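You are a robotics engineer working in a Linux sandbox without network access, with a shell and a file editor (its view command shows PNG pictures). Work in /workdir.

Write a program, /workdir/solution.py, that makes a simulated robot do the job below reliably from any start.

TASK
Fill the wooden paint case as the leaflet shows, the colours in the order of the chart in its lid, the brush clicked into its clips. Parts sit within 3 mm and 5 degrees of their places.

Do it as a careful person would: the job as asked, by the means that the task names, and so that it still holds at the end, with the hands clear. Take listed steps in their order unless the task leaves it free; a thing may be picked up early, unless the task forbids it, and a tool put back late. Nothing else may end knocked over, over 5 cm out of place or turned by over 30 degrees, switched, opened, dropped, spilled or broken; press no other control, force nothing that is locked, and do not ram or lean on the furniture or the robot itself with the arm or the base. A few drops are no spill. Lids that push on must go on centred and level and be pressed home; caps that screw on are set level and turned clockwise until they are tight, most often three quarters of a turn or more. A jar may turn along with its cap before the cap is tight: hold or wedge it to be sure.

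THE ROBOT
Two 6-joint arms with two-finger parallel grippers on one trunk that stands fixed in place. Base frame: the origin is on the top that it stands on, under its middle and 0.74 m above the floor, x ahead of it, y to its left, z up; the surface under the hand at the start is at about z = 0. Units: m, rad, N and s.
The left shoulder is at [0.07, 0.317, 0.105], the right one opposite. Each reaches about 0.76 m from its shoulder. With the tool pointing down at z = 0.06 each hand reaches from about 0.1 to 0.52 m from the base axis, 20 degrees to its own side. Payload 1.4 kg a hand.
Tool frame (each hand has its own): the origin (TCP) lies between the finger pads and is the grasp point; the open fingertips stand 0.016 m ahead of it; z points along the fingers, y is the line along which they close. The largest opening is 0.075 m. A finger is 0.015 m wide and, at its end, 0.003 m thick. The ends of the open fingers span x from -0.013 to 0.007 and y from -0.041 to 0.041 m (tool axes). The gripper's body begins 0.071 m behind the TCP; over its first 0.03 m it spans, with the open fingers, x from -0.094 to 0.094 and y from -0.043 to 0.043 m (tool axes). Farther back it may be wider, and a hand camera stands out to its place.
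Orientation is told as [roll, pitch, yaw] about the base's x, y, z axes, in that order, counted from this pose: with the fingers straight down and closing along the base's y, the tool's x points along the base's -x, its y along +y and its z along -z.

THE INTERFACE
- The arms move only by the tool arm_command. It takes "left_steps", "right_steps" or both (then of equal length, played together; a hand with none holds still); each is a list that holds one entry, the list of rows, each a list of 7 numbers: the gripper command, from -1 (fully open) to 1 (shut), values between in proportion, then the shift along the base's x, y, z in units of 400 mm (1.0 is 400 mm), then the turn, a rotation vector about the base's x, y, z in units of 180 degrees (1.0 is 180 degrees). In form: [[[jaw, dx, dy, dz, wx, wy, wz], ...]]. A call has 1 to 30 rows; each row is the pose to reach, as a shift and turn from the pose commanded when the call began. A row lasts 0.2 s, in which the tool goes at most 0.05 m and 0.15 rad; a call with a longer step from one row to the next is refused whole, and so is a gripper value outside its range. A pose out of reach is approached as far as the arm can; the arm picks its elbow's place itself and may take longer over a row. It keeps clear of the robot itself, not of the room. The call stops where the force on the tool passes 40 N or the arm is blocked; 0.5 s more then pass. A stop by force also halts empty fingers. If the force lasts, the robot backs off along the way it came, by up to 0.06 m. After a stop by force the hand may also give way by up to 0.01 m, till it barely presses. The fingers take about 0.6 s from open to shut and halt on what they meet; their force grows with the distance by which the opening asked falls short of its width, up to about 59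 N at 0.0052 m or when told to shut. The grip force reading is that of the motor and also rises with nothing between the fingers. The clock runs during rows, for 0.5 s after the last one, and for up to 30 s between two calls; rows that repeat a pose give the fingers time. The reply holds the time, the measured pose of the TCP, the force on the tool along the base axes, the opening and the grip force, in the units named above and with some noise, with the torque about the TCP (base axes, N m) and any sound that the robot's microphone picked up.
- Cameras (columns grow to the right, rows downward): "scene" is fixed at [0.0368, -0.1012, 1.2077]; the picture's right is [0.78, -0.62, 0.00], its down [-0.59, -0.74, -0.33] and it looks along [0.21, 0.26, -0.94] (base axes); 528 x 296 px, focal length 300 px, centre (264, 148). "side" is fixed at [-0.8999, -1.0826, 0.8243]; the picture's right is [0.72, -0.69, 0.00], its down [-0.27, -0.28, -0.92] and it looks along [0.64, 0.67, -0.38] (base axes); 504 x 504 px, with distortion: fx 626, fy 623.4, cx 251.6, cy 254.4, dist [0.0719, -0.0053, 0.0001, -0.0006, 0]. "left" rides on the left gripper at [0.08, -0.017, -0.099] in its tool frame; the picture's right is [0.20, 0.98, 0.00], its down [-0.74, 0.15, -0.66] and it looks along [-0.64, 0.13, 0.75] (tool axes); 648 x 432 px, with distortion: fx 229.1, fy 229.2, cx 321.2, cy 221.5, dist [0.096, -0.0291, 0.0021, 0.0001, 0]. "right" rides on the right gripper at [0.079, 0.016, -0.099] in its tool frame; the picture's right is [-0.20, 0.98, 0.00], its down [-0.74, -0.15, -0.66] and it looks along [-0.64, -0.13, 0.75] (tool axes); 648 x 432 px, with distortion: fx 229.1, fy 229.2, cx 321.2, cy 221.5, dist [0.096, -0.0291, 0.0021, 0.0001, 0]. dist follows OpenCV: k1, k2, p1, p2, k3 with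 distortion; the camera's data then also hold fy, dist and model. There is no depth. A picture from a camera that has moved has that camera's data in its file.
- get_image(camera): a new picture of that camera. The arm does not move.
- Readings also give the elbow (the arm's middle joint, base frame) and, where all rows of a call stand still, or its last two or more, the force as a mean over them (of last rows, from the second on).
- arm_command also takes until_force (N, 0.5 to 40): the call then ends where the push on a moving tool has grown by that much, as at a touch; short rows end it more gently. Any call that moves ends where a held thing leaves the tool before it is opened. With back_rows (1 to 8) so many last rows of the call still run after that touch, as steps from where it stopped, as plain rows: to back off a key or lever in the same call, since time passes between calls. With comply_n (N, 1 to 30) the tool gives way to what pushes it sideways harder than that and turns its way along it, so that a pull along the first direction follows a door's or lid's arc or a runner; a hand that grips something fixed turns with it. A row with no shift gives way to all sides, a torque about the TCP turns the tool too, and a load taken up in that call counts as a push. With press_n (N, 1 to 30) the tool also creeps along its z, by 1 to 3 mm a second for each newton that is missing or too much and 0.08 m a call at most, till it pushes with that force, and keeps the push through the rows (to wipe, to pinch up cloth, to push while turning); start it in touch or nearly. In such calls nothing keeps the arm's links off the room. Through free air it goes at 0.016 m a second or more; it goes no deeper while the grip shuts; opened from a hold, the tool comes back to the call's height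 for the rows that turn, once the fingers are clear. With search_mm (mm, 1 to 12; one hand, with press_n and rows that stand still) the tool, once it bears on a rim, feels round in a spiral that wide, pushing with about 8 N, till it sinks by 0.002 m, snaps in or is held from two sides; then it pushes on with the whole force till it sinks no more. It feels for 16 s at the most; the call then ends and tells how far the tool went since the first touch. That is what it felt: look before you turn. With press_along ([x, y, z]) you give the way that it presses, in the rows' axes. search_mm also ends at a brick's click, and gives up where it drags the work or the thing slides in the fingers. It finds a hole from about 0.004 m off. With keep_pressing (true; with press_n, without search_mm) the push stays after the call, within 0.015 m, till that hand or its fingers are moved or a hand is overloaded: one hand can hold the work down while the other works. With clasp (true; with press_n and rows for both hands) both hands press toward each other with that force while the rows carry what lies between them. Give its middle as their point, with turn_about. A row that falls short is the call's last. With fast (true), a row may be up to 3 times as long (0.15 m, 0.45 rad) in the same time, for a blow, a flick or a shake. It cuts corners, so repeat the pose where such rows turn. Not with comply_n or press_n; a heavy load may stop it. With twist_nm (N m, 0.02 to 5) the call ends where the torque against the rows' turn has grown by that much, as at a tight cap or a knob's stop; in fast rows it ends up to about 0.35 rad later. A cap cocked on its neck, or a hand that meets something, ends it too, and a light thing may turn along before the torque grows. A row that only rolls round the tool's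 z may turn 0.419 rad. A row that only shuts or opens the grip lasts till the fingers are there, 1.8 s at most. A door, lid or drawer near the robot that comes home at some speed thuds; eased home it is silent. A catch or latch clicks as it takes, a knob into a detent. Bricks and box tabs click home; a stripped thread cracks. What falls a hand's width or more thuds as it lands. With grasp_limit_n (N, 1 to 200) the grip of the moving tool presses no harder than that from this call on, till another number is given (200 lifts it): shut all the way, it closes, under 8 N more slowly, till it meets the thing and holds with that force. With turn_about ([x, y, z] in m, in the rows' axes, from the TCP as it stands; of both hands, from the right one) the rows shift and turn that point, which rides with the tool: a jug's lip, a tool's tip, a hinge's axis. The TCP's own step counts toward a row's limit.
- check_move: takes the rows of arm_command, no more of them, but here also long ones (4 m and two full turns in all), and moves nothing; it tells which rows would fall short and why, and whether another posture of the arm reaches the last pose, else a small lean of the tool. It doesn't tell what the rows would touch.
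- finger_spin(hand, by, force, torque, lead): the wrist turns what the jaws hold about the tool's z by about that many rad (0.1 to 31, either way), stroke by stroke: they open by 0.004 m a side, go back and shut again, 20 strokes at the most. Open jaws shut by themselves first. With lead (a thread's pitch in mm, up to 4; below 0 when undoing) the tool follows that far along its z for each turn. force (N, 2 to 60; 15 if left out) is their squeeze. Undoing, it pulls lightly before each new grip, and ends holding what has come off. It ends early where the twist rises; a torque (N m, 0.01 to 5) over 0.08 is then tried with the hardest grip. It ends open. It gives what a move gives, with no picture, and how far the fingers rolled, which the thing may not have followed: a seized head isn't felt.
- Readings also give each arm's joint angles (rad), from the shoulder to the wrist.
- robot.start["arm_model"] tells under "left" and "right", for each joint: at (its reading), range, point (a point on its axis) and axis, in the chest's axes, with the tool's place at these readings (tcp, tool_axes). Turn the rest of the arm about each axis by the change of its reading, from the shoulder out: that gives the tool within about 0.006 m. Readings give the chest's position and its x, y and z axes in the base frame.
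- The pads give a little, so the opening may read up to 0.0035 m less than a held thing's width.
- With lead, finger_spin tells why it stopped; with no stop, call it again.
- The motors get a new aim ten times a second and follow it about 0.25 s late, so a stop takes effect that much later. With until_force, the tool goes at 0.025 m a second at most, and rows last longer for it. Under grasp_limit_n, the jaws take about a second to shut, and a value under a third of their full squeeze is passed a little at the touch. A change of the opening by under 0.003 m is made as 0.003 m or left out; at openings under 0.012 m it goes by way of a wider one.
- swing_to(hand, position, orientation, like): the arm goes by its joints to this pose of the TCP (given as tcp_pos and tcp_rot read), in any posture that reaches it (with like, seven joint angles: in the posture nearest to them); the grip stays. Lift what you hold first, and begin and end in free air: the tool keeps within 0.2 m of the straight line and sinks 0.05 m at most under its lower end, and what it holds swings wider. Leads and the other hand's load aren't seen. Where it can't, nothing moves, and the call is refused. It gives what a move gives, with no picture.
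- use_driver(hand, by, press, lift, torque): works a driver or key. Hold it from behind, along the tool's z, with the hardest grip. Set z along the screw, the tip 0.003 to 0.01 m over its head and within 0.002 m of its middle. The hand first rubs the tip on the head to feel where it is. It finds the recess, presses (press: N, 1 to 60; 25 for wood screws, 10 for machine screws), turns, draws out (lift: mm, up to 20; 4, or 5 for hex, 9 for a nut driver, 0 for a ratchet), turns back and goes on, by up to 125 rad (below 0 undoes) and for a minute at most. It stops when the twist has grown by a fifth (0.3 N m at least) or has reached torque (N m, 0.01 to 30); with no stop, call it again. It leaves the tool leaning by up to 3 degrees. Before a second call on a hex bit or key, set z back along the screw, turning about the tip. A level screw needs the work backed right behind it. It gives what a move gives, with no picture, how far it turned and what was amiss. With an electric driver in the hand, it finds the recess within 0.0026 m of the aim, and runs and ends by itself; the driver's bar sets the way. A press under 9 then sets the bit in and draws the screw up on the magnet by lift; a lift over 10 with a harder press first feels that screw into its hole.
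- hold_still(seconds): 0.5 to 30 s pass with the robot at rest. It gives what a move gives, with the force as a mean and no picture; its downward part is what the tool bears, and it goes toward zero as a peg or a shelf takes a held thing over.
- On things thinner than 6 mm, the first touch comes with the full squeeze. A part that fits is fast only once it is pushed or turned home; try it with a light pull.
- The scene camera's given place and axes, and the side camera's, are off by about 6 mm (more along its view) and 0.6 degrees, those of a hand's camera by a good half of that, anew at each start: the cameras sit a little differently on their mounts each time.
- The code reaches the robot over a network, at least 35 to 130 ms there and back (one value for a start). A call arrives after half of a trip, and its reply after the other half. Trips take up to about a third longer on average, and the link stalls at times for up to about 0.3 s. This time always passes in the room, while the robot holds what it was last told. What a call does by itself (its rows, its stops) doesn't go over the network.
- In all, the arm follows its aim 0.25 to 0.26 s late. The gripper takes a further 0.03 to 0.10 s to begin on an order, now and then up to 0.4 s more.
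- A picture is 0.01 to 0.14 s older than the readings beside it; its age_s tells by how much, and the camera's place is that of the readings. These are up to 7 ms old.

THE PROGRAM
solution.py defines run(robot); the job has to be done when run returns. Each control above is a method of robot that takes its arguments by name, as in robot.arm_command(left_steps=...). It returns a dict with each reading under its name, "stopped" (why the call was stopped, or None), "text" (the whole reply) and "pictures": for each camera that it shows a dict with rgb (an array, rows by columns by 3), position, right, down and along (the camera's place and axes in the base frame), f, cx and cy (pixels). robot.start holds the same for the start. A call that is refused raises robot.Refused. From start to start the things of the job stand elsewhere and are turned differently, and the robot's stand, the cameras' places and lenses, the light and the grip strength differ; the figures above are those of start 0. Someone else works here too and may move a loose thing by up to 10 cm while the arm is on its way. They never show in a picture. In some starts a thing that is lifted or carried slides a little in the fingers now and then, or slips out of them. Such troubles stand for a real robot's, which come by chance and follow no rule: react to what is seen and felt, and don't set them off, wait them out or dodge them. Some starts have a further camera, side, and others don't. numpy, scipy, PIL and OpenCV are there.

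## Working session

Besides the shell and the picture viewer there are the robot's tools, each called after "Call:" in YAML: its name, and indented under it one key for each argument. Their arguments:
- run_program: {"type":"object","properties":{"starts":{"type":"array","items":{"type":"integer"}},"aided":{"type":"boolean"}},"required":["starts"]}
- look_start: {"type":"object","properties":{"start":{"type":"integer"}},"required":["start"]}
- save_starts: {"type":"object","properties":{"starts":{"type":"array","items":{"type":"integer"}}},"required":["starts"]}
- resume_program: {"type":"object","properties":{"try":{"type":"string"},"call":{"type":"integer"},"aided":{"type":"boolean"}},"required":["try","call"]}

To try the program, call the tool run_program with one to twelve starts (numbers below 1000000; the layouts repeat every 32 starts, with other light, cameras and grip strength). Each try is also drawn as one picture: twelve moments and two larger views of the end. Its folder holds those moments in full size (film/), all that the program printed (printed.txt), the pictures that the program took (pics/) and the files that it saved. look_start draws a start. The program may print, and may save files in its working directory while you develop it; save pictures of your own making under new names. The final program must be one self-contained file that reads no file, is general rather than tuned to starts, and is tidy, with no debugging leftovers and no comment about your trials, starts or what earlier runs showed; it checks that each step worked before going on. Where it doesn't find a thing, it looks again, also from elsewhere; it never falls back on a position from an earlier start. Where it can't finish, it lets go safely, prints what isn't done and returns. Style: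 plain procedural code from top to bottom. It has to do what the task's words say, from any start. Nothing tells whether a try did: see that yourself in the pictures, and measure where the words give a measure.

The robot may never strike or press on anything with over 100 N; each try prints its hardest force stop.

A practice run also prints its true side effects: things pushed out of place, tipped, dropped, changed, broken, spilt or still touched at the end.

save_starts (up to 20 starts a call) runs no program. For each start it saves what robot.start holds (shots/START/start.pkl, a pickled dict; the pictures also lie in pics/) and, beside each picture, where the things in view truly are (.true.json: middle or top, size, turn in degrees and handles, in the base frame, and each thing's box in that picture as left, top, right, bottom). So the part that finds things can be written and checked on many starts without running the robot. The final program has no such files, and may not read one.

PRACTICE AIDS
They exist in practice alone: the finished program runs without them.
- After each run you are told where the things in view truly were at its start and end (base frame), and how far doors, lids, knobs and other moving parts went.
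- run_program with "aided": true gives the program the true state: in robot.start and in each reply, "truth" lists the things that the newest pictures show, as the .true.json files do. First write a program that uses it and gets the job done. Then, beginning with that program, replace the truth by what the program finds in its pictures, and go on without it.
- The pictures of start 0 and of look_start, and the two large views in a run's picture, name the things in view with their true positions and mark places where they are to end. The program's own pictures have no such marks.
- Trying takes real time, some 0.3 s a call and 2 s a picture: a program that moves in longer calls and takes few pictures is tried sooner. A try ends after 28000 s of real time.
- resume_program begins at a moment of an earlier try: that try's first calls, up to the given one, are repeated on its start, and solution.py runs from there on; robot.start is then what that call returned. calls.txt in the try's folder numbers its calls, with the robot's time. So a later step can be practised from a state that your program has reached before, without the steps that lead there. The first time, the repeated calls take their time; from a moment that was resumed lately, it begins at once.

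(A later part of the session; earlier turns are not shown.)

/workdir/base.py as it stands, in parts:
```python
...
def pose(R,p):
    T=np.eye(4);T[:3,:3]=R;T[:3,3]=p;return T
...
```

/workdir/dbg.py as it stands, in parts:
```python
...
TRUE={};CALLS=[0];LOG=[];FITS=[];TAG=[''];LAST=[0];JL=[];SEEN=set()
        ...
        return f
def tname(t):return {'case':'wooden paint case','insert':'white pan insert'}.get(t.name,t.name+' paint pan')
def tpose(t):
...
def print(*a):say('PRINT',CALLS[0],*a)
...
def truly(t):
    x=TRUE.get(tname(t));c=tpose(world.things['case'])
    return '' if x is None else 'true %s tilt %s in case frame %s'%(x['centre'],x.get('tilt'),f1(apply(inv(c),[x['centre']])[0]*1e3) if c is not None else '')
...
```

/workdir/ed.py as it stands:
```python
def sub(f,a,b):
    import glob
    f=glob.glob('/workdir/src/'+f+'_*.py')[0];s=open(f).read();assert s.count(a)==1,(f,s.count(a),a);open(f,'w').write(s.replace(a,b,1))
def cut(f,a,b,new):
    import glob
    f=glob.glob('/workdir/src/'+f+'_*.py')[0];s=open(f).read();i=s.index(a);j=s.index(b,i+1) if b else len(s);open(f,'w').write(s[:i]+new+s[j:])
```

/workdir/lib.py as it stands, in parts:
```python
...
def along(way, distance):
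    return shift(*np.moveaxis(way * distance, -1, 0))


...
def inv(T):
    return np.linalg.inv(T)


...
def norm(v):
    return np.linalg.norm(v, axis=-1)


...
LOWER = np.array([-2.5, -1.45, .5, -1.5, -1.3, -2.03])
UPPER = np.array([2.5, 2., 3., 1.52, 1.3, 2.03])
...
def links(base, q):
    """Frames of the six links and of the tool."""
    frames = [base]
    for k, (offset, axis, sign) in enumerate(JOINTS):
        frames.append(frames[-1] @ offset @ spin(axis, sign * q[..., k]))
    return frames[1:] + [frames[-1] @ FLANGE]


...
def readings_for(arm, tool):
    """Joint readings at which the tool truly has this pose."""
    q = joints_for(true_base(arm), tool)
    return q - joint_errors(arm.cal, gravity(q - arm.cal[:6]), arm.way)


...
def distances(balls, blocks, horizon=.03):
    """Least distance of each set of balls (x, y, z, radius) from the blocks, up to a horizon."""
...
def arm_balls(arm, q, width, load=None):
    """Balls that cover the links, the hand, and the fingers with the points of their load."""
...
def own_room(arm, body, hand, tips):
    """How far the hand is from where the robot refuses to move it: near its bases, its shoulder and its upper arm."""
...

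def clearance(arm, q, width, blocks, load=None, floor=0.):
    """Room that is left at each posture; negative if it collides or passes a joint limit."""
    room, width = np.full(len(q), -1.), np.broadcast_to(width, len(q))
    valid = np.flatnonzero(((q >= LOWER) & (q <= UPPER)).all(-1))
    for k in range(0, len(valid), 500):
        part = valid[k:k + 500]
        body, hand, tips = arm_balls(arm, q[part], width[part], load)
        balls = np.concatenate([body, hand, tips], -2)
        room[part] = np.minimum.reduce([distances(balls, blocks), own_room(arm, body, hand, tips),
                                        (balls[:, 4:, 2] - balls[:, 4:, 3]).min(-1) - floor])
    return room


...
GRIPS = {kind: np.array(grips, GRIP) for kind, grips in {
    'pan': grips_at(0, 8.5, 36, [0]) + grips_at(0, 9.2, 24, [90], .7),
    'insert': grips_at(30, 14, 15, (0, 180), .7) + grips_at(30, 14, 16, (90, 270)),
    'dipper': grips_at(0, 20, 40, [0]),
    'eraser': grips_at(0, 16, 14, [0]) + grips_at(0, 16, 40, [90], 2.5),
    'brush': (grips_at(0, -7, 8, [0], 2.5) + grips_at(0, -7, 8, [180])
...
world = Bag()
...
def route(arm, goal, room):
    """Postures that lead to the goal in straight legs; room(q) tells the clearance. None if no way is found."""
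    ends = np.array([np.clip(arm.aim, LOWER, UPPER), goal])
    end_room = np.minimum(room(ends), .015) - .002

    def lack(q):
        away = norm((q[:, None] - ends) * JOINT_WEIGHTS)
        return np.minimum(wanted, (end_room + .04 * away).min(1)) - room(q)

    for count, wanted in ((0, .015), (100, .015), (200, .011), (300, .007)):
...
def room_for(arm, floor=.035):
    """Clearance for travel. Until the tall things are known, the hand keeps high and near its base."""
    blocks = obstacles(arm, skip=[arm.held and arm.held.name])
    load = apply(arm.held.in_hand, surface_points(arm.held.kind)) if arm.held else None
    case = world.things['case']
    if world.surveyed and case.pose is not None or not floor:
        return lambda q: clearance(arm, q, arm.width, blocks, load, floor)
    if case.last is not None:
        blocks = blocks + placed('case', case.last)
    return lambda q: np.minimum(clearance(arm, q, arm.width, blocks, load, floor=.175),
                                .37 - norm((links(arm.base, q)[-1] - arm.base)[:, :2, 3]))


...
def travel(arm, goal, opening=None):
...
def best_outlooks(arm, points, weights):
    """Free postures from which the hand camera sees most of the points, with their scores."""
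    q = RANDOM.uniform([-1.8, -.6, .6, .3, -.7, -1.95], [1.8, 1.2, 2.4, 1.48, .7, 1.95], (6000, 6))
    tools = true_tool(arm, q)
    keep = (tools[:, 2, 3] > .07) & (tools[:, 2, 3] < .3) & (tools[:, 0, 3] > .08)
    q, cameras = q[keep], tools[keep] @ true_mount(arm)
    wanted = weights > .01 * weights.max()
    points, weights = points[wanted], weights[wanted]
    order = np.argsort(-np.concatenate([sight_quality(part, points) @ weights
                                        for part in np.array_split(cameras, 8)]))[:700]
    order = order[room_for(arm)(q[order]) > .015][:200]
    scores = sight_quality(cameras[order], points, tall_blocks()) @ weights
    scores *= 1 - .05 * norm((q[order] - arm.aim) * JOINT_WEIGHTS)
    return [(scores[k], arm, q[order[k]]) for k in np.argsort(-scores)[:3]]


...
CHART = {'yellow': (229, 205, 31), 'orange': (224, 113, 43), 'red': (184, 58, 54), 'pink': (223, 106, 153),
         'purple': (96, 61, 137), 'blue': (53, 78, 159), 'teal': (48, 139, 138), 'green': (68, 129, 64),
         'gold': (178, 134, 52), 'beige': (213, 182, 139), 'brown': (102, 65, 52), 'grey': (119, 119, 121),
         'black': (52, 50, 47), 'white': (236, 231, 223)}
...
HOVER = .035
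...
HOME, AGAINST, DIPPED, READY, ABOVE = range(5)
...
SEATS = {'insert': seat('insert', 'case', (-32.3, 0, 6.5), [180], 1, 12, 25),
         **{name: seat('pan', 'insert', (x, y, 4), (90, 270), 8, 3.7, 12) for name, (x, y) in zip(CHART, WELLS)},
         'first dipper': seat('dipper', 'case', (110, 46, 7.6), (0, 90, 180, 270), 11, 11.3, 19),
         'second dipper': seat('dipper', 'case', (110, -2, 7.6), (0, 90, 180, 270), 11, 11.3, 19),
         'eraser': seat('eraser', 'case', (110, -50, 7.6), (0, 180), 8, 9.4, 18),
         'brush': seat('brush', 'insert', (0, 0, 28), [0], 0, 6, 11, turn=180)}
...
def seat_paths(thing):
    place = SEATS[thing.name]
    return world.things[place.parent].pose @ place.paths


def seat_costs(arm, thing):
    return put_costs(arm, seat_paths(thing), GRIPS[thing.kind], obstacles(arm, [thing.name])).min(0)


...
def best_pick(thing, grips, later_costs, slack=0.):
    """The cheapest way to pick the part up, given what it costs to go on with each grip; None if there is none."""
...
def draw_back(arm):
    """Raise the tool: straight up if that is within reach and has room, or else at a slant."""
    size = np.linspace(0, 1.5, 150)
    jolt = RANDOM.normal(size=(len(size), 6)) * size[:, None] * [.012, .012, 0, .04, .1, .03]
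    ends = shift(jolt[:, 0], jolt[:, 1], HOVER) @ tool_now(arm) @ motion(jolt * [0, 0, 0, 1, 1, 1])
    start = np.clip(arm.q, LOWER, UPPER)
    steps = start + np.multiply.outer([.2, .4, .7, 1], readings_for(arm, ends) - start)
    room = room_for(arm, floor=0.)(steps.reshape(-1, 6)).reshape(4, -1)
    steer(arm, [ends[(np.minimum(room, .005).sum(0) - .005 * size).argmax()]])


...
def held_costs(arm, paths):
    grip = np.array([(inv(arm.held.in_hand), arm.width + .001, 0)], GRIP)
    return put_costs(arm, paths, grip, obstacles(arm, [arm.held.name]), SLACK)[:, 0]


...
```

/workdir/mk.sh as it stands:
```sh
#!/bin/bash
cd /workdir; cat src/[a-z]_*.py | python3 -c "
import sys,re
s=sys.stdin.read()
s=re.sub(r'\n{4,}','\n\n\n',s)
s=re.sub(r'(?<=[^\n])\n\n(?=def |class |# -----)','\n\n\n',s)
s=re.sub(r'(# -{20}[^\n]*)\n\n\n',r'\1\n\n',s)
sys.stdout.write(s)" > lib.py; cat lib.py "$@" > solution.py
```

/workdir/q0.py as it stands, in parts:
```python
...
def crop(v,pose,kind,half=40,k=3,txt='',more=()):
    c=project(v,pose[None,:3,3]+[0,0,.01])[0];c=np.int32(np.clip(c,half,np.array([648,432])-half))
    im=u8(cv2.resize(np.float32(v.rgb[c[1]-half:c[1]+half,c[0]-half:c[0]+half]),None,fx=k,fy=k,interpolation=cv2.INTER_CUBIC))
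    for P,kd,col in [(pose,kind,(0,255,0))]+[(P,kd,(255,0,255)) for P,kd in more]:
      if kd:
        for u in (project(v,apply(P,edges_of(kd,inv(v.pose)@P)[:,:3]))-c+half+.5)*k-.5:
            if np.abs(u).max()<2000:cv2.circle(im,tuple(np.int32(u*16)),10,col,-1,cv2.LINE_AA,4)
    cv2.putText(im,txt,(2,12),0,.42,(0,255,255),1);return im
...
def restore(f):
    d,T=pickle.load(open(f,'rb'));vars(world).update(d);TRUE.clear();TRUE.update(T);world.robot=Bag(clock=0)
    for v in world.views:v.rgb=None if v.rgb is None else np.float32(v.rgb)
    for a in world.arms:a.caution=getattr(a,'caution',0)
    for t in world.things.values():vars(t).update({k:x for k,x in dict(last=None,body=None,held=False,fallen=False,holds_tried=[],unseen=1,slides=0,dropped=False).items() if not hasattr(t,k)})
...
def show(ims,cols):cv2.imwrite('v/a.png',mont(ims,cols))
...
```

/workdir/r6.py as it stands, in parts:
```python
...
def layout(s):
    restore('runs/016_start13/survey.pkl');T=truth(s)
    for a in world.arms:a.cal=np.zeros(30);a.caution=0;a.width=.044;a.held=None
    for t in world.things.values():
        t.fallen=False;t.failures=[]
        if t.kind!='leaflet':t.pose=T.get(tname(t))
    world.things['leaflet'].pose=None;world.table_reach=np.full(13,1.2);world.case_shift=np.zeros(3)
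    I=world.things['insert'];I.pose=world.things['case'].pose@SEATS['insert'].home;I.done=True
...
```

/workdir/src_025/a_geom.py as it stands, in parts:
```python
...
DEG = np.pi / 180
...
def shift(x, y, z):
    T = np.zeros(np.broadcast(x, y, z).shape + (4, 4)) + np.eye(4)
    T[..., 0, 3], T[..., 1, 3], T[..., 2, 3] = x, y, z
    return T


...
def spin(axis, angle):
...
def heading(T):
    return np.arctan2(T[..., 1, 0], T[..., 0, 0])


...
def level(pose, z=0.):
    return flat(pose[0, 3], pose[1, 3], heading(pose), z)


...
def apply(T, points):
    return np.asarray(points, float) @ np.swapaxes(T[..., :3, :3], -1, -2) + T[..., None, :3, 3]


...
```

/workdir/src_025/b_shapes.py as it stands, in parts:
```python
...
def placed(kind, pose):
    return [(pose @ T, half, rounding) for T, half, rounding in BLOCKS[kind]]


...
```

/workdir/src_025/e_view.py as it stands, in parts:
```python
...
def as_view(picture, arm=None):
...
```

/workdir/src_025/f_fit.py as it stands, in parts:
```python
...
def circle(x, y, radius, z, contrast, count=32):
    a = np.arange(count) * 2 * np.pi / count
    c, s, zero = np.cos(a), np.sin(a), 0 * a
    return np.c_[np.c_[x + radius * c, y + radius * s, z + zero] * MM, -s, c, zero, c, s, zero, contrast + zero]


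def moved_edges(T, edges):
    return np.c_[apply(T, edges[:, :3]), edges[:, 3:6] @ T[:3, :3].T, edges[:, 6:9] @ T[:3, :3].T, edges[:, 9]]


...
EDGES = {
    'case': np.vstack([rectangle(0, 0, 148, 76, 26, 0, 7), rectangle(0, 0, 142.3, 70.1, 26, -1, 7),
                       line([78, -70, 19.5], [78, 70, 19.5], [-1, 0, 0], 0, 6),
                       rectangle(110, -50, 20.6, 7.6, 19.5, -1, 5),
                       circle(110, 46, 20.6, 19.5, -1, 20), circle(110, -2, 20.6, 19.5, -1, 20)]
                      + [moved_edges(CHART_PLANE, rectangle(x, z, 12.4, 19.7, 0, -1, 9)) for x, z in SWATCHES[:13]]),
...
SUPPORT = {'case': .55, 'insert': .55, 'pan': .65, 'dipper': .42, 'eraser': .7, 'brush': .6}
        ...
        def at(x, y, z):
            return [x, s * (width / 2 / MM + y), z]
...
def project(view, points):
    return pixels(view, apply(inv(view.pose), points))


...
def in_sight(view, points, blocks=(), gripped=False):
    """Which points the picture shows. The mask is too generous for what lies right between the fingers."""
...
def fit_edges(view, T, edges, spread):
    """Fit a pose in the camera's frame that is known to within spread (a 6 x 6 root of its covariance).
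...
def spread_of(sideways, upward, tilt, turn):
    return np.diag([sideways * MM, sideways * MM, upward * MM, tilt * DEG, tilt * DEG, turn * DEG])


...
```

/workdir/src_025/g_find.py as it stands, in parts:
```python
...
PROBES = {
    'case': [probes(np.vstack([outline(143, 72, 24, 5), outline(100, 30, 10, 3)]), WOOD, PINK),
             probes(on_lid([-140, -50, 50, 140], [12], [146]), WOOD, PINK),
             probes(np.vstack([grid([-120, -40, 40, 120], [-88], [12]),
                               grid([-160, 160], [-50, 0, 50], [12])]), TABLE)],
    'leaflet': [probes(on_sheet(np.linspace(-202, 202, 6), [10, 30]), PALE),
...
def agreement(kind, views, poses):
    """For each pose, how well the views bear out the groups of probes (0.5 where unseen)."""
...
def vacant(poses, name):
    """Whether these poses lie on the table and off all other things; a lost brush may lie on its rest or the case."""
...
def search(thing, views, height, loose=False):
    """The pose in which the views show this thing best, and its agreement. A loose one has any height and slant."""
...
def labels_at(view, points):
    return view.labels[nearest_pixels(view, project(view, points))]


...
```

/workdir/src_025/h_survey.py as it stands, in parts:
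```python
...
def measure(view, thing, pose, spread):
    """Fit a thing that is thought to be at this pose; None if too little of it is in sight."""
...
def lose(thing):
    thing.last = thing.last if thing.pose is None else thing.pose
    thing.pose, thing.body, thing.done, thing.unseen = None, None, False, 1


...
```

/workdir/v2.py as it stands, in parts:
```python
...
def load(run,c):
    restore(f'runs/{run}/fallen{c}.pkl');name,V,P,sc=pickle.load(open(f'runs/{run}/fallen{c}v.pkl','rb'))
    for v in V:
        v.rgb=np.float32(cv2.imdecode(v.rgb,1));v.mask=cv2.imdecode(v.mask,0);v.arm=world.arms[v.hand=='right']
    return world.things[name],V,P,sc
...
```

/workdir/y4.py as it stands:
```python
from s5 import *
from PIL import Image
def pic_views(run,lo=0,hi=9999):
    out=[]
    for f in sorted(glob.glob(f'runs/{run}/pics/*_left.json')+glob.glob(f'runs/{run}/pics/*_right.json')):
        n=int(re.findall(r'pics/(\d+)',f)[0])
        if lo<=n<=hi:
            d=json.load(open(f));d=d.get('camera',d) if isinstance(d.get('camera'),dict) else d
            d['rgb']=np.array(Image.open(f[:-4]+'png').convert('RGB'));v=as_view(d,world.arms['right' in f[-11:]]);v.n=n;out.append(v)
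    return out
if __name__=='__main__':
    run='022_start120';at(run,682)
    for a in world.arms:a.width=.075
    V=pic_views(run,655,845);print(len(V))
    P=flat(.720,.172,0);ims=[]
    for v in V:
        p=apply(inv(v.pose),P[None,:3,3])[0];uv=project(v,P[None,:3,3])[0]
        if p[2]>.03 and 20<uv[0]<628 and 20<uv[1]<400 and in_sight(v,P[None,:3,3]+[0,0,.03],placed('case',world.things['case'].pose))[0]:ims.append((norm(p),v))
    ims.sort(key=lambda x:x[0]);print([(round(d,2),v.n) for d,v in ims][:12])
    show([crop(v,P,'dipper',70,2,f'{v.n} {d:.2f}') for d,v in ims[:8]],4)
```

```bash
cd /workdir && cp lib.py lib_old.py && python3 - <<'E'
from ed import *
cut('b','def clearance(',None,'''def rooms(arm, q, width, blocks, load=None):
    """Room that is left at each posture, beside the blocks and above the table; negative beyond a joint limit."""
    room, width = np.full((len(q), 2), -1.), np.broadcast_to(width, len(q))
    valid = np.flatnonzero(((q >= LOWER) & (q <= UPPER)).all(-1))
    for k in range(0, len(valid), 500):
        part = valid[k:k + 500]
        body, hand, tips = arm_balls(arm, q[part], width[part], load)
        balls = np.concatenate([body, hand, tips], -2)
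        room[part, 0] = np.minimum(distances(balls, blocks), own_room(arm, body, hand, tips))
        room[part, 1] = (balls[:, 4:, 2] - balls[:, 4:, 3]).min(-1)
    return room


def clearance(arm, q, width, blocks):
    return rooms(arm, q, width, blocks).min(1)
''')
sub('d','''    """Postures that lead to the goal in straight legs; room(q) tells the clearance. None if no way is found."""''',
'''    """Postures that lead to the goal in straight legs; None if no way is found.

    room(q) tells several clearances. Near an end of the way, each may be as small as it is there.
    """''')
sub('d','''        return np.minimum(wanted, (end_room + .04 * away).min(1)) - room(q)''',
'''        return (np.minimum(wanted, (end_room + .04 * away[..., None]).min(1)) - room(q)).max(1)''')
sub('d','"""Clearance for travel. Until','"""Clearances for travel. Until')
sub('d','return lambda q: clearance(arm, q, arm.width, blocks, load, floor)','return lambda q: rooms(arm, q, arm.width, blocks, load) - [0, floor]')
sub('d','''    return lambda q: np.minimum(clearance(arm, q, arm.width, blocks, load, floor=.175),
                                .37 - norm((links(arm.base, q)[-1] - arm.base)[:, :2, 3]))''',
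'''    return lambda q: np.c_[rooms(arm, q, arm.width, blocks, load) - [0, .175],
                           .37 - norm((links(arm.base, q)[-1] - arm.base)[:, :2, 3])]''')
sub('e','room_for(arm)(q[order]) > .015','room_for(arm)(q[order]).min(1) > .015')
sub('j','(steps.reshape(-1, 6)).reshape(4, -1)','(steps.reshape(-1, 6)).min(1).reshape(4, -1)')
E
./mk.sh; head -5 p0.py; cat > zb.py <<'E'
from r6 import *
import lib_old
def worst(a,q0,path):
    Q=np.array([q for x,y in zip([q0]+path,path) for q in np.linspace(x,y,25)]);r=room_for(a)(Q)[:,0];return r.min(),min(r[0],r[-1])
bad=[0,0];n=0;W=[[],[]];tt=[0,0]
old=lambda a,g:route(a,g,lambda q:room_for(a)(q).min(1,keepdims=True))
new=lambda a,g:route(a,g,room_for(a))
for s in range(int(sys.argv[1]),32,2):
    layout(s)
    for name in CHART:
        t=world.things[name]
        if t.pose is None:continue
        p=best_pick(t,GRIPS['pan'],lambda arm,useful:seat_costs(arm,t)[useful])
        if p:
            a=p.arm;q=readings_for(a,along(p.way,HOVER)@t.pose@p.hold);n+=2
            for m,f in enumerate((old,new)):
                t0=time.process_time()
                a.aim=q0=np.array([1.1*a.side,-.42,1.72,1.45,0,0]);a.held=None;a.width=.044
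                r1=f(a,q)
                if r1:W[m].append(worst(a,q0,r1))
                a.aim=q;t.in_hand=inv(p.hold);a.held=t;a.width=p.grip['width']
                k=held_costs(a,seat_paths(t)).argmin();g=readings_for(a,seat_paths(t)[k,ABOVE]@p.hold)
                r2=f(a,g)
                if r2:W[m].append(worst(a,q,r2))
                if r1 is None or r2 is None:bad[m]+=1;print(m,s,name,r1 is None,r2 is None,(room_for(a)(np.array([q,g]))*1e3).round(1).tolist())
                a.held=None;tt[m]+=time.process_time()-t0
        t.pose=world.things['insert'].pose@SEATS[name].home;t.done=True
print(bad,n,tt)
for w in W:w=np.array(w)*1e3;print(np.percentile(w[:,0],[0,1,5,25,50]).round(1),(w[:,0]<0).sum())
E
(timeout 560 python3 zb.py 0 > zb0.out 2>&1 & timeout 560 python3 zb.py 1 > zb1.out 2>&1; wait); tail -20 zb0.out zb1.out
```

```text
from lib import *
import lib,pickle,json,glob,time
from mont import mont
np.set_printoptions(precision=2,suppress=True,linewidth=170)
COL='yellow orange red pink purple blue teal green gold beige brown grey black white'.split()tail: option used in invalid context -- 2
```

```bash
cd /workdir && tail -n 20 zb0.out; tail -n 20 zb1.out
```

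```text
0 26 brown True True [[3.7, -0.3], [17.4, 8.0]]
1 26 brown True True [[3.7, -0.3], [17.4, 8.0]]
[1, 1] 402 [48.3605543560001, 51.50396125499992]
[ 2.   2.8  5.7 14.3 17.6] 0
[ 2.   2.9  6.7 14.8 17.6] 0
[0, 0] 392 [46.18354076799999, 46.02454420499989]
[ 0.4  1.2  5.  14.1 17.4] 0
[ 0.6  1.3  5.5 14.3 17.6] 0
```

```bash
cd /workdir && ls runs/025_start280/pics | wc -l; ls runs/025_start280/pics | grep png | sort -n | tail -3; cat runs/025_start280/pics/545_left.json | cut -c1-700; grep -c get_image runs/025_start280/calls.txt; ls runs/025_start280 | grep '^at' | tr '\n' ' '
```

```text
690
1260_left.png
1262_left.png
1265_left.png
{"position": [0.3212, 0.3177, 0.1505], "right": [0.8192, 0.5628, 0.1105], "down": [0.4049, -0.7041, 0.5833], "along": [0.4061, -0.4331, -0.8047], "f": 229.1, "cx": 321.2, "cy": 221.5, "fy": 229.2, "dist": [0.096, -0.0291, 0.0021, 0.0001, 0], "model": "radial", "age_s": 0.022}
341
at1008.pkl at1025.pkl at1043.pkl at108.pkl at1090.pkl at1125.pkl at1146.pkl at1167.pkl at129.pkl at149.pkl at170.pkl at188.pkl at208.pkl at228.pkl at251.pkl at280.pkl at300.pkl at320.pkl at345.pkl at369.pkl at391.pkl at414.pkl at438.pkl at467.pkl at486.pkl at506.pkl at530.pkl at533.pkl at543.pkl at566.pkl at770.pkl at794.pkl at822.pkl at84.pkl at840.pkl at865.pkl at892.pkl at914.pkl at938.pkl at969.pkl at987.pkl 
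```

```bash
cd /workdir && cat > zc.py <<'E'
from y4 import *
def call_views(run,lo,hi):
    calls=[int(l.split()[0]) for l in open(f'runs/{run}/calls.txt') if 'get_image' in l]
    F=sorted([(int(re.findall(r'pics/(\d+)',f)[0]),f) for f in glob.glob(f'runs/{run}/pics/*.json') if 'true' not in f]);F=[x for x in F if x[0]>0]
    assert len(F)==len(calls),(len(F),len(calls));out=[]
    for c,(n,f) in zip(calls,F):
        if lo<=c<=hi:
            d=json.load(open(f));d['rgb']=np.array(Image.open(f[:-4]+'png').convert('RGB'));v=as_view(d,world.arms['right' in f[-11:]]);v.n=c;out.append(v)
    return out
if __name__=='__main__':
    run='025_start280';at(run,566)
    for a in world.arms:a.width=.075
    V=call_views(run,580,700);print([v.n for v in V])
    case=world.things['case'];print(case.pose[:3,3],heading(case.pose)/DEG,truly(world.things['black']),TRUE['wooden paint case'])
    ims=[]
    for v in V[:20]:
        im=u8(v.rgb).copy();cv2.putText(im,str(v.n),(5,30),0,1,(0,255,255),2);ims.append(cv2.resize(im,None,fx=.45,fy=.45,interpolation=cv2.INTER_AREA))
    show(ims,5)
E
python3 zc.py
```

```text
[580, 582, 585, 587, 589, 591, 593, 596, 599, 601, 605, 609, 612, 616, 618, 620, 625, 627, 630, 632, 634, 636, 638, 640, 643, 646, 648, 651, 654, 656, 658, 661, 665, 667, 670, 673, 676, 678, 681, 685, 690, 694, 696, 698]Traceback (most recent call last):
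  File "/workdir/zc.py", line 14, in <module>
    case=world.things['case'];print(case.pose[:3,3],heading(case.pose)/DEG,truly(world.things['black']),TRUE['wooden paint case'])
                                                                           ^^^^^
NameError: name 'truly' is not defined
```

View /workdir/v/a.png

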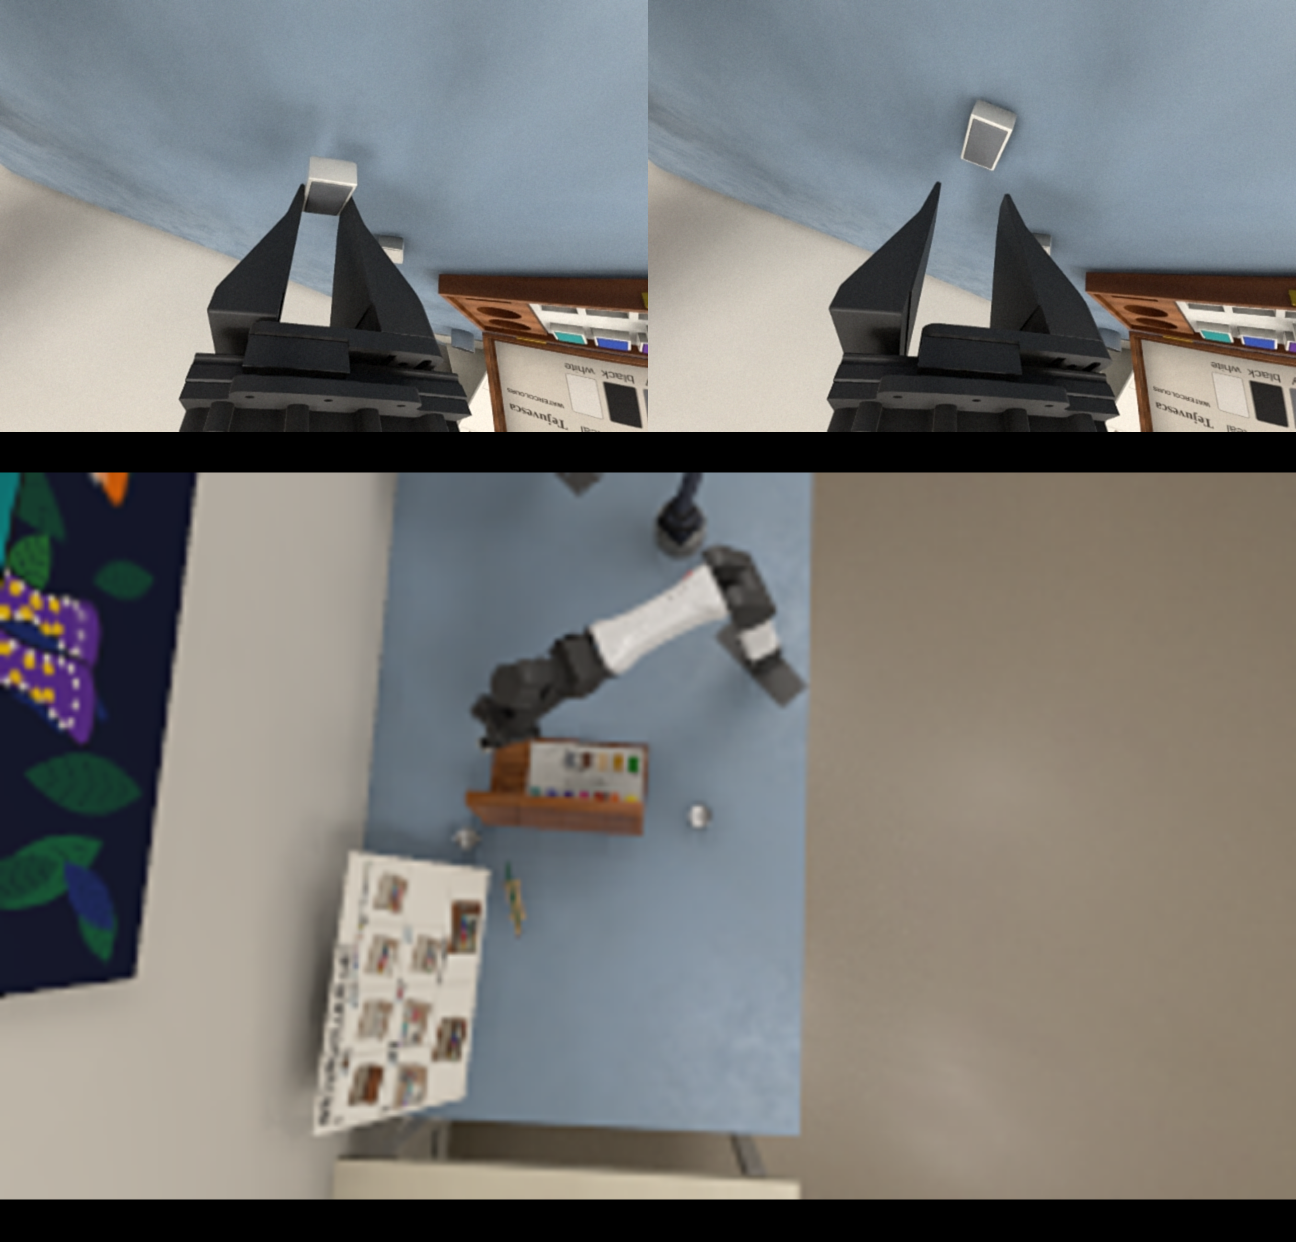

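```bash
cd /workdir && python3 - <<'E'
s=open('zc.py').read()
i=s.index("    case=world.things['case'];print")
s=s[:i]+'''    case=world.things['case'];print(case.pose[:3,3],heading(case.pose)/DEG);lose(case)
    at(run,770);T=world.things['case'].pose;print('later',T[:3,3],heading(T)/DEG);at(run,566);case=world.things['case'];lose(case)
    for lo,hi in((583,599),(600,620),(621,638),(639,656),(657,676),(677,690)):
        W=[v for v in V if lo<=v.n<=hi];pose,sc=search(case,W,0)
        fits=[measure(v,case,pose,spread_of(4,1.5,.5,4)) for v in W]
        print(lo,round(sc,2),pose[:2,3],round(heading(pose)/DEG),'true',agreement('case',W,T[None]),vacant(T[None],'case'),[f and (round(f.support,2),round(f.share,2)) for f in fits])
        fits=[measure(v,case,T,spread_of(4,1.5,.5,4)) for v in W];print('     at true',[f and (round(f.support,2),round(f.share,2)) for f in fits])
    print(SUPPORT)
    ims=[]
    for v in V[:20]:
        im=u8(v.rgb).copy();cv2.putText(im,str(v.n),(5,30),0,1,(0,255,255),2);ims.append(cv2.resize(im,None,fx=.42,fy=.42,interpolation=cv2.INTER_AREA))
    show(ims,5)
'''
open('zc.py','w').write(s)
E
python3 zc.py 2>&1 | cut -c1-230 | sed 's/np.float64//g'
```

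```text
[580, 582, 585, 587, 589, 591, 593, 596, 599, 601, 605, 609, 612, 616, 618, 620, 625, 627, 630, 632, 634, 636, 638, 640, 643, 646, 648, 651, 654, 656, 658, 661, 665, 667, 670, 673, 676, 678, 681, 685, 690, 694, 696, 698]
[0.5 0.2 0. ] -65.0364029390756
later [ 0.5  0.2 -0. ] -47.93353838528079
583 0.71 [0.5 0.2] -49 true [0.4] [ True] [(0.45, 0.72), (0.3, 0.81), (0.28, 0.69), (0.43, 0.76), (0.42, 0.69), None, (0.35, 0.84)]
     at true [(0.6, 0.86), (0.48, 0.81), (0.42, 0.77), (0.48, 0.71), (0.67, 0.65), None, (0.61, 0.72)]
600 0.71 [0.5 0.2] -47 true [0.6] [ True] [(0.44, 0.05), (0.46, 0.83), (0.38, 0.88), None, (0.54, 0.56), None, (0.43, 0.82)]
     at true [(0.41, 0.11), (0.57, 0.85), (0.59, 0.87), None, (0.79, 0.56), None, (0.59, 0.83)]
621 0.79 [0.5 0.2] -48 true [0.5] [ True] [(0.39, 0.58), (0.34, 0.54), (0.35, 0.52), (0.34, 0.68), None, (0.36, 0.61), (0.51, 0.59)]
     at true [(0.54, 0.67), (0.44, 0.57), (0.9, 0.43), (0.62, 0.69), None, (0.53, 0.59), (0.73, 0.56)]
639 0.7 [0.5 0.2] -36 true [0.5] [ True] [(0.21, 0.74), None, None, (0.23, 0.63), None, (0.26, 0.81), None]
     at true [(0.58, 0.82), None, None, (0.55, 0.81), None, (0.65, 0.71), None]
657 0.74 [0.5 0.2] -48 true [0.6] [ True] [(0.37, 0.73), (0.43, 0.58), None, (0.44, 0.28), (0.46, 0.25), (0.54, 0.08), (0.33, 0.65)]
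     at true [(0.56, 0.81), (0.77, 0.52), None, (0.99, 0.22), (0.61, 0.26), None, (0.36, 0.68)]
677 0.66 [0.6 0.2] 65 true [0.5] [ True] [(0.31, 0.13), None, None, (0.31, 0.53)]
     at true [(0.41, 0.66), None, (0.3, 0.55), (0.76, 0.71)]
{'case': 0.55, 'insert': 0.55, 'pan': 0.65, 'dipper': 0.42, 'eraser': 0.7, 'brush': 0.6}
```

View /workdir/v/a.png

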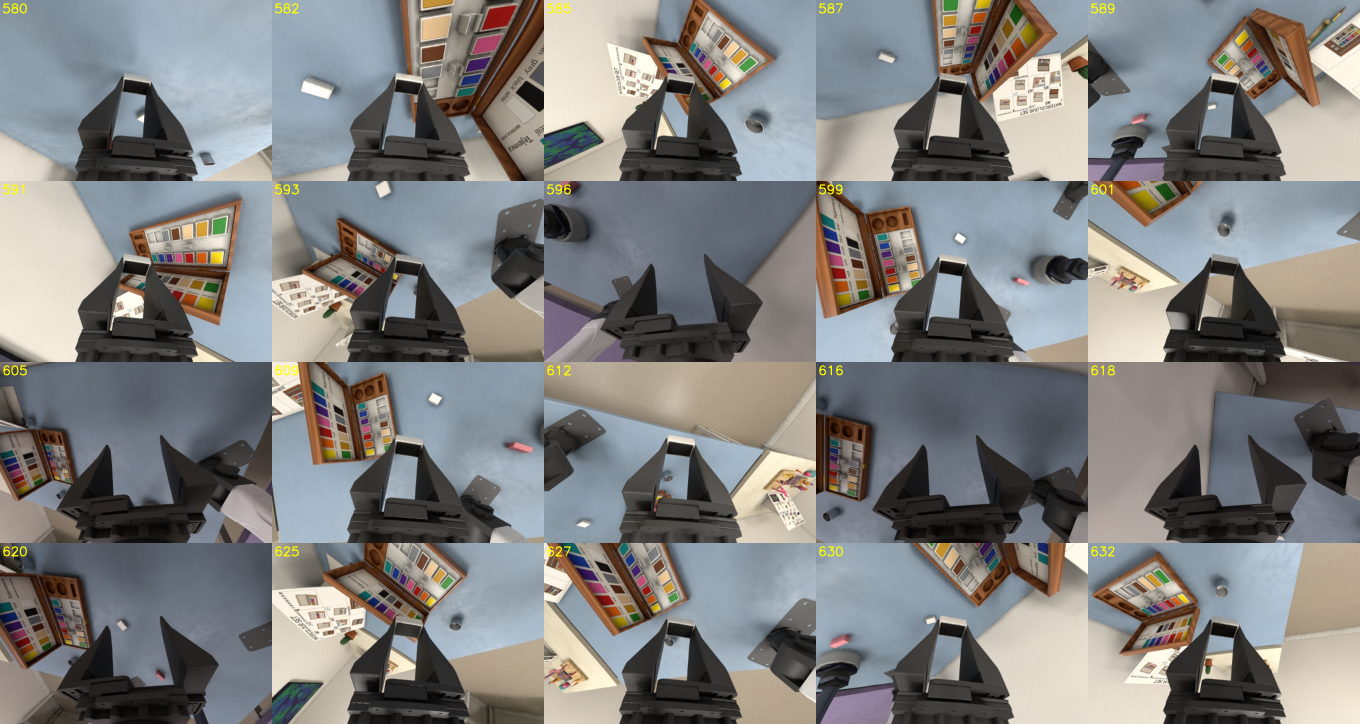

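```bash
cd /workdir && cat > zd.py <<'E'
from zc import *
np.set_printoptions(precision=3,suppress=True)
run='025_start280'
at(run,770);T=world.things['case'].pose;c770=[a.cal.copy() for a in world.arms];print(T[:3,3])
at(run,506);c506=[a.cal.copy() for a in world.arms]
at(run,566);print(np.abs(world.arms[0].cal-c506[0]).max(),np.abs(world.arms[0].cal-c770[0]).max())
for a in world.arms:a.width=.036
V=call_views(run,585,609);case=world.things['case'];lose(case);ims=[]
for v in V:
    if v.n in(585,589,599,609):
        f=measure(v,case,T,spread_of(4,1.5,.5,4));print(v.n,f.support,f.place[:3,3],heading(f.place)/DEG)
        im=crop(v,f.place,'case',160,2,str(v.n));c=project(v,f.place[None,:3,3]+[0,0,.01])[0];c=np.int32(np.clip(c,160,np.array([648,432])-160))
        for p,al in PROBES['case']:
            P=apply(f.place,p);L=labels_at(v,P)
            for u,l in zip((project(v,P)-c+160)*2,L):cv2.circle(im,tuple(np.int32(u)),5,(255,255,0) if l==0 else (0,255,0) if al[l] else (255,0,0),2)
        ims.append(im)
show(ims,2)
E
python3 zd.py; grep -n "case" src/f_fit.py | head -20
```

```text
[ 0.504  0.213 -0.   ]
0.001889768912676629 0.003384124245911998
585 0.6426799007444168 [ 0.504  0.216 -0.001] -47.82044650846664
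589 0.468384074941452 [0.504 0.218 0.002] -47.805466465389486
599 0.6459948320413437 [0.503 0.214 0.   ] -48.24050785450637
609 0.6129753914988815 [0.502 0.215 0.002] -48.15231884817776
34:    'case': np.vstack([rectangle(0, 0, 148, 76, 26, 0, 7), rectangle(0, 0, 142.3, 70.1, 26, -1, 7),
74:SUPPORT = {'case': .55, 'insert': .55, 'pan': .65, 'dipper': .42, 'eraser': .7, 'brush': .6}
```

View /workdir/v/a.png

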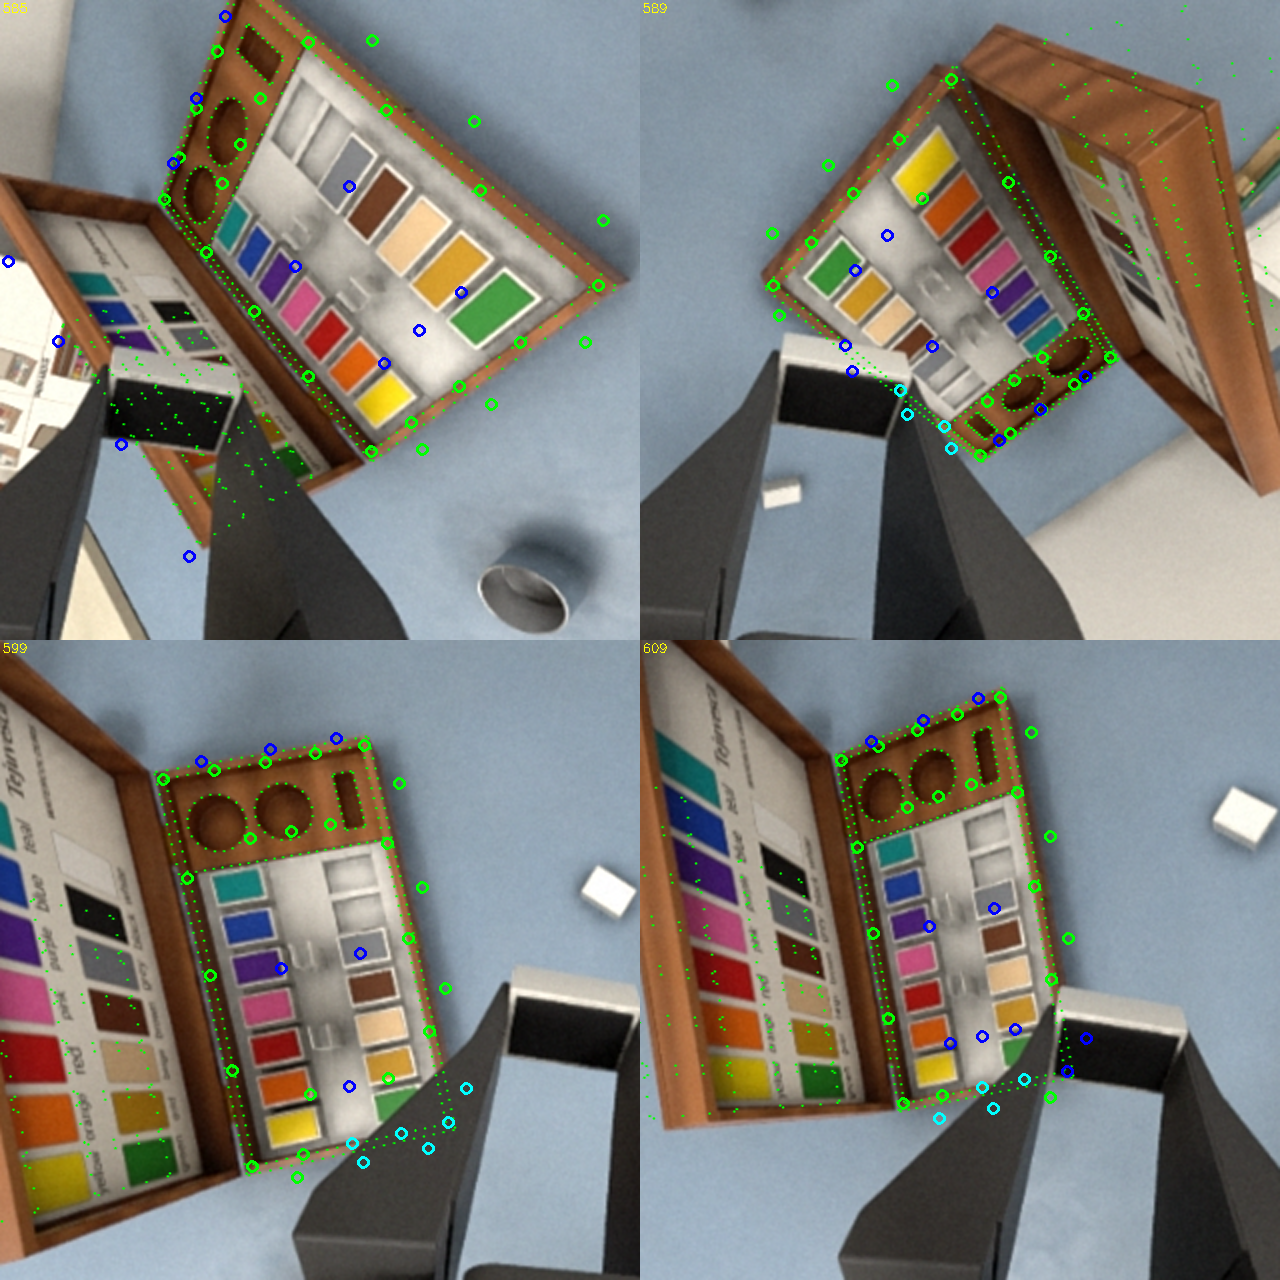

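```bash
cd /workdir && sed -n 20,75p src/f_fit.py; cat ends.py
```

```text
    a = np.arange(count) * 2 * np.pi / count
    c, s, zero = np.cos(a), np.sin(a), 0 * a
    return np.c_[np.c_[x + radius * c, y + radius * s, z + zero] * MM, -s, c, zero, c, s, zero, contrast + zero]


def moved_edges(T, edges):
    return np.c_[apply(T, edges[:, :3]), edges[:, 3:6] @ T[:3, :3].T, edges[:, 6:9] @ T[:3, :3].T, edges[:, 9]]


WELLS = [(30 * k - 90, y) for y in (38, -38) for k in range(7)]
SWATCHES = [(30 * k - 122, z) for z in (114.7, 51.2) for k in range(7)]
BRUSH_OUTLINE = [(-85, 1.55), (-35, 3.85), (41, 3.7), (64, 3.3), (70, 3.95), (77, 2.5), (85, .2)]
CHART_PLANE = LID @ shift(0, 20.6 * MM, 0) @ spin(0, 90.35 * DEG)
EDGES = {
    'case': np.vstack([rectangle(0, 0, 148, 76, 26, 0, 7), rectangle(0, 0, 142.3, 70.1, 26, -1, 7),
                       line([78, -70, 19.5], [78, 70, 19.5], [-1, 0, 0], 0, 6),
                       rectangle(110, -50, 20.6, 7.6, 19.5, -1, 5),
                       circle(110, 46, 20.6, 19.5, -1, 20), circle(110, -2, 20.6, 19.5, -1, 20)]
                      + [moved_edges(CHART_PLANE, rectangle(x, z, 12.4, 19.7, 0, -1, 9)) for x, z in SWATCHES[:13]]),
    'insert': np.vstack([rectangle(0, 0, 109.4, 69.4, 10, 1, 6)]
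                        + [rectangle(x, y, 12.45, 18.4, 10, -1, 6) for x, y in WELLS]),
    'dipper': np.vstack([circle(0, 0, 20, 34, 1), circle(0, 0, 19, 34, -1)]),
    'eraser': np.vstack([rectangle(0, 0, 19.75, 6.65, 25.6, 0, 2)]),
    'brush': np.vstack([line([x, s * r, 0], [next_x, s * next_r, 0], [0, s, 0], 0)
                        for (x, r), (next_x, next_r) in zip(BRUSH_OUTLINE, BRUSH_OUTLINE[1:]) for s in (-1, 1)]
                       + [line([40.6, -3, 3.5], [40.6, 3, 3.5], [1, 0, 0], -1, 1),
                          line([63, -3, 3.1], [63, 3, 3.1], [1, 0, 0], 1, 1),
                          line([-85.2, -2, 0], [-85.2, 2, 0], [-1, 0, 0], 0, 1)]),
}



def solid(corners):
    """Edges of a convex body; each row also holds the normals of the two faces that meet there."""
    hull = ConvexHull(corners)
    normals, edges = hull.equations[:, :3], []
    for i, j in [(i, j) for i, others in enumerate(hull.neighbors) for j in others
                 if i < j and normals[i] @ normals[j] < .999]:
        edge = line(*hull.points[np.intersect1d(hull.simplices[i], hull.simplices[j])], normals[i] + normals[j], 0)
        edges.append(np.c_[edge, np.tile(np.r_[normals[i], normals[j]], (len(edge), 1))])
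    return np.vstack(edges)


def showing(edges, eye):
    """Which edges of a convex body an eye sees: its outline, and the sharp ones within."""
    first, second = (((eye[..., None, :] - edges[:, :3]) * edges[:, k:k + 3]).sum(-1) > 0 for k in (10, 13))
    return (first ^ second) | first & second & ((edges[:, 10:13] * edges[:, 13:]).sum(1) < .5)


SOLIDS = {'pan': solid(np.vstack([grid([-12, 12], [-18, 18], [2, 14.9]), grid([-10, 10], [-18, 18], [0])])),
          'eraser': solid(grid([-19.8, 19.8], [-6.8, 6.8], [.2, 25.8])),
          'dipper': solid(np.vstack([circle(0, 0, 20.1, z, 0, 20)[:, :3] / MM for z in (0, 34)]))}

# The share of a thing's edge points that a picture has to bear out.
SUPPORT = {'case': .55, 'insert': .55, 'pan': .65, 'dipper': .42, 'eraser': .7, 'brush': .6}

from s5 import *
import sys
run=sys.argv[1];ims=[]
for s in sys.argv[2:]:
    restore(f'runs/{run}_start{s}/end.pkl');c=world.things['case'].pose
    F=pickle.load(open(f'runs/{run}_start{s}/fits.pkl','rb'))[-3:]
    pts=apply(c,grid([-155,155],[-85,85],[0,30])*MM)
    def q(e):
        v=e[0];uv=project(v,pts);ray=v.pose[:3,3]-c[:3,3];m=cv2.imdecode(v.mask,0)
        return (sample(m,project(v,apply(c,grid(np.linspace(-140,140,12),np.linspace(-65,65,5),[20])*MM)),cv2.BORDER_CONSTANT)>0).mean()*3+ray[2]/norm(ray)-norm(ray)
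    v=max(F,key=q)[0];rgb=cv2.imdecode(v.rgb,1)
    X,Y=np.meshgrid(np.arange(-160,160,.66),np.arange(90,-90,-.66));P=apply(c,np.c_[X.ravel(),Y.ravel(),0*X.ravel()+24]*MM)
    uv=project(v,P).reshape(*X.shape,2).astype(np.float32);im=u8(np.float32(cv2.remap(rgb,uv,None,cv2.INTER_CUBIC)))
    cv2.putText(im,str(s),(5,20),0,.7,(0,0,255),2);ims.append(im)
show(ims,3)
```

```bash
cd /workdir && cat > ze.py <<'E'
from s5 import *
E=EDGES['case'];lid=E[E[:,2]>.04];body=E[E[:,2]<.04]
def angle(v,c):
    ok=in_sight(v,apply(c,body[:,:3]));
    if ok.mean()<.4:return None
    f=fit_edges(v,inv(v.pose)@c,body[ok],spread_of(2,1,.5,1));c=v.pose@f.pose;out=[]
    for a in np.arange(-8,22,.5):
        H=shift(0,.077,.027);L=moved_edges(H@spin(0,a*DEG)@inv(H),lid);ok=in_sight(v,apply(c,L[:,:3]))
        if ok.sum()<40:out.append((0,a));continue
        out.append((fit_edges(v,inv(v.pose)@c,L[ok],spread_of(.5,.5,.1,.1)).support,a))
    s,a=max(out);return (round(float(s),2),float(a)) if s>.7 else None
for d in sorted(glob.glob('runs/02[45]_start*')):
    restore(d+'/end.pkl');c=world.things['case'].pose;F=pickle.load(open(d+'/fits.pkl','rb'))[-8:];R=[]
    for v,*_ in F[::-1]:
        v.rgb=np.float32(cv2.imdecode(v.rgb,1));v.mask=cv2.imdecode(v.mask,0);r=angle(v,c)
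        if r:R.append(r)
        if len(R)>1:break
    print(d[5:],R)
E
timeout 550 python3 ze.py
```

```text
024_start256 [(1.0, 1.5), (1.0, 1.5)]
024_start257 [(1.0, 1.0), (1.0, 1.0)]
024_start258 []
024_start259 [(1.0, 0.5), (0.71, 0.5)]
024_start260 [(0.83, -1.0), (1.0, 2.5)]
024_start261 [(0.98, 1.0), (1.0, 2.0)]
024_start262 [(1.0, 1.5), (0.99, -0.5)]
024_start263 [(1.0, 2.0), (1.0, 2.0)]
024_start265 [(1.0, 0.0), (0.97, -0.5)]
024_start280 []
024_start281 [(1.0, 2.5), (1.0, 2.5)]
024_start282 [(1.0, 1.0), (1.0, 0.5)]
025_start258 [(1.0, 1.0), (1.0, 1.0)]
025_start262 [(1.0, 0.5), (1.0, 0.5)]
025_start269 [(0.98, 2.5), (1.0, 0.5)]
025_start275 [(1.0, 1.5), (1.0, 1.0)]
025_start278 [(1.0, 0.5), (1.0, 1.5)]
025_start280 [(1.0, 0.5), (1.0, 0.5)]
025_start283 [(0.98, 1.5), (0.87, 0.0)]
025_start284 [(1.0, 2.5), (1.0, 1.0)]
025_start285 [(1.0, 0.0), (1.0, 1.5)]
025_start286 [(1.0, 0.0), (1.0, 0.5)]
025_start287 [(1.0, 2.0), (1.0, 1.5)]
025_start290 [(0.98, 1.0), (0.98, 1.0)]
```

```bash
cd /workdir; grep -n -B3 -A16 'PRINT 539' runs/025_start287/log.txt | grep -vE ' load | IN ' | cut -c1-160; grep 'missing' runs/025_start287/log.txt | cut -c1-200; cat > zf.py <<'E'
from zc import *
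np.set_printoptions(precision=3,suppress=True)
run='025_start287'
c=[int(l.split()[3]) for l in open(f'runs/{run}/log.txt') if l.startswith('second dipper call')];print(c)
at(run,c[1]);T=world.things['second dipper'].pose;print(T[:3,3],apply(inv(world.things['case'].pose),T[None,:3,3]))
at(run,520)
for a in world.arms:a.width=.075
V=call_views(run,1,84)+call_views(run,518,c[0]);ims=[];t=world.things['second dipper']
for v in V:
    p=apply(inv(v.pose),T[None,:3,3])[0];uv=project(v,T[None,:3,3])[0]
    if p[2]>.03 and 10<uv[0]<638 and 10<uv[1]<420 and in_sight(v,T[None,:3,3]+[0,0,.03],placed('case',world.things['case'].pose))[0]:
        f=measure(v,t,T,spread_of(4,1.5,.5,4));ims.append(crop(v,f.place if f else T,None,45,2,f"{v.n} d{norm(p):.2f} a{agreement('dipper',[v],level(f.place if f else T)[None])[0]:.2f} s{f.support if f else 0:.2f}"))
show(ims,7)
E
python3 zf.py
```

```text
252-   SEEK second dipper 516
253-   found False
254-   better case pose False 0.2s
255:PRINT 539 the second dipper cannot be found
256-   SEEK second dipper 540
257-   found False
258-   better case pose False 0.2s
259-PRINT 561 the second dipper cannot be found
260-   SEEK second dipper 562
261-   found True
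262-second dipper call 568 None 8.6s
263-   better case pose True 20.3s
264-SLIDE 568 [-0.0 -42.0 -0.0 0.0 -0.0 -0.0] []
265-   c572 loc insert (0.92, 0.87) [0.7 -0.6 -0.1 0.1 -0.2 0.2] 
266-   c574 loc insert (0.89, 0.84) [0.1 -0.0 0.2 -0.1 -0.1 -0.0] 
267-   c592 loc insert (0.92, 0.87) [-0.5 4.0 -0.2 -0.1 -0.3 0.5] 
268-   slid [-0.4 7.3 0.4 -0.1 0.0 2.4]
269-second dipper call 592 ('right', 1.7, 'w', 40, 'lean', 24, '', '') 1.1s
270-   c596 loc second dipper (0.83, 1.0) [-1.4 -0.8 0.7 -0.1 -0.0 -0.0] 
271-   c598 loc second dipper (0.81, 1.0) [-0.1 -0.3 0.7 -0.0 -0.1 -0.0] 
  views 28 missing ['second dipper'] clock 283.1 calls 79 cpu 58 MB 197
  views 60 missing [] clock 1537.0 calls 709 cpu 155 MB 210
[568, 592]
[ 0.498 -0.008  0.   ] [[-0.044  0.177  0.001]]
```

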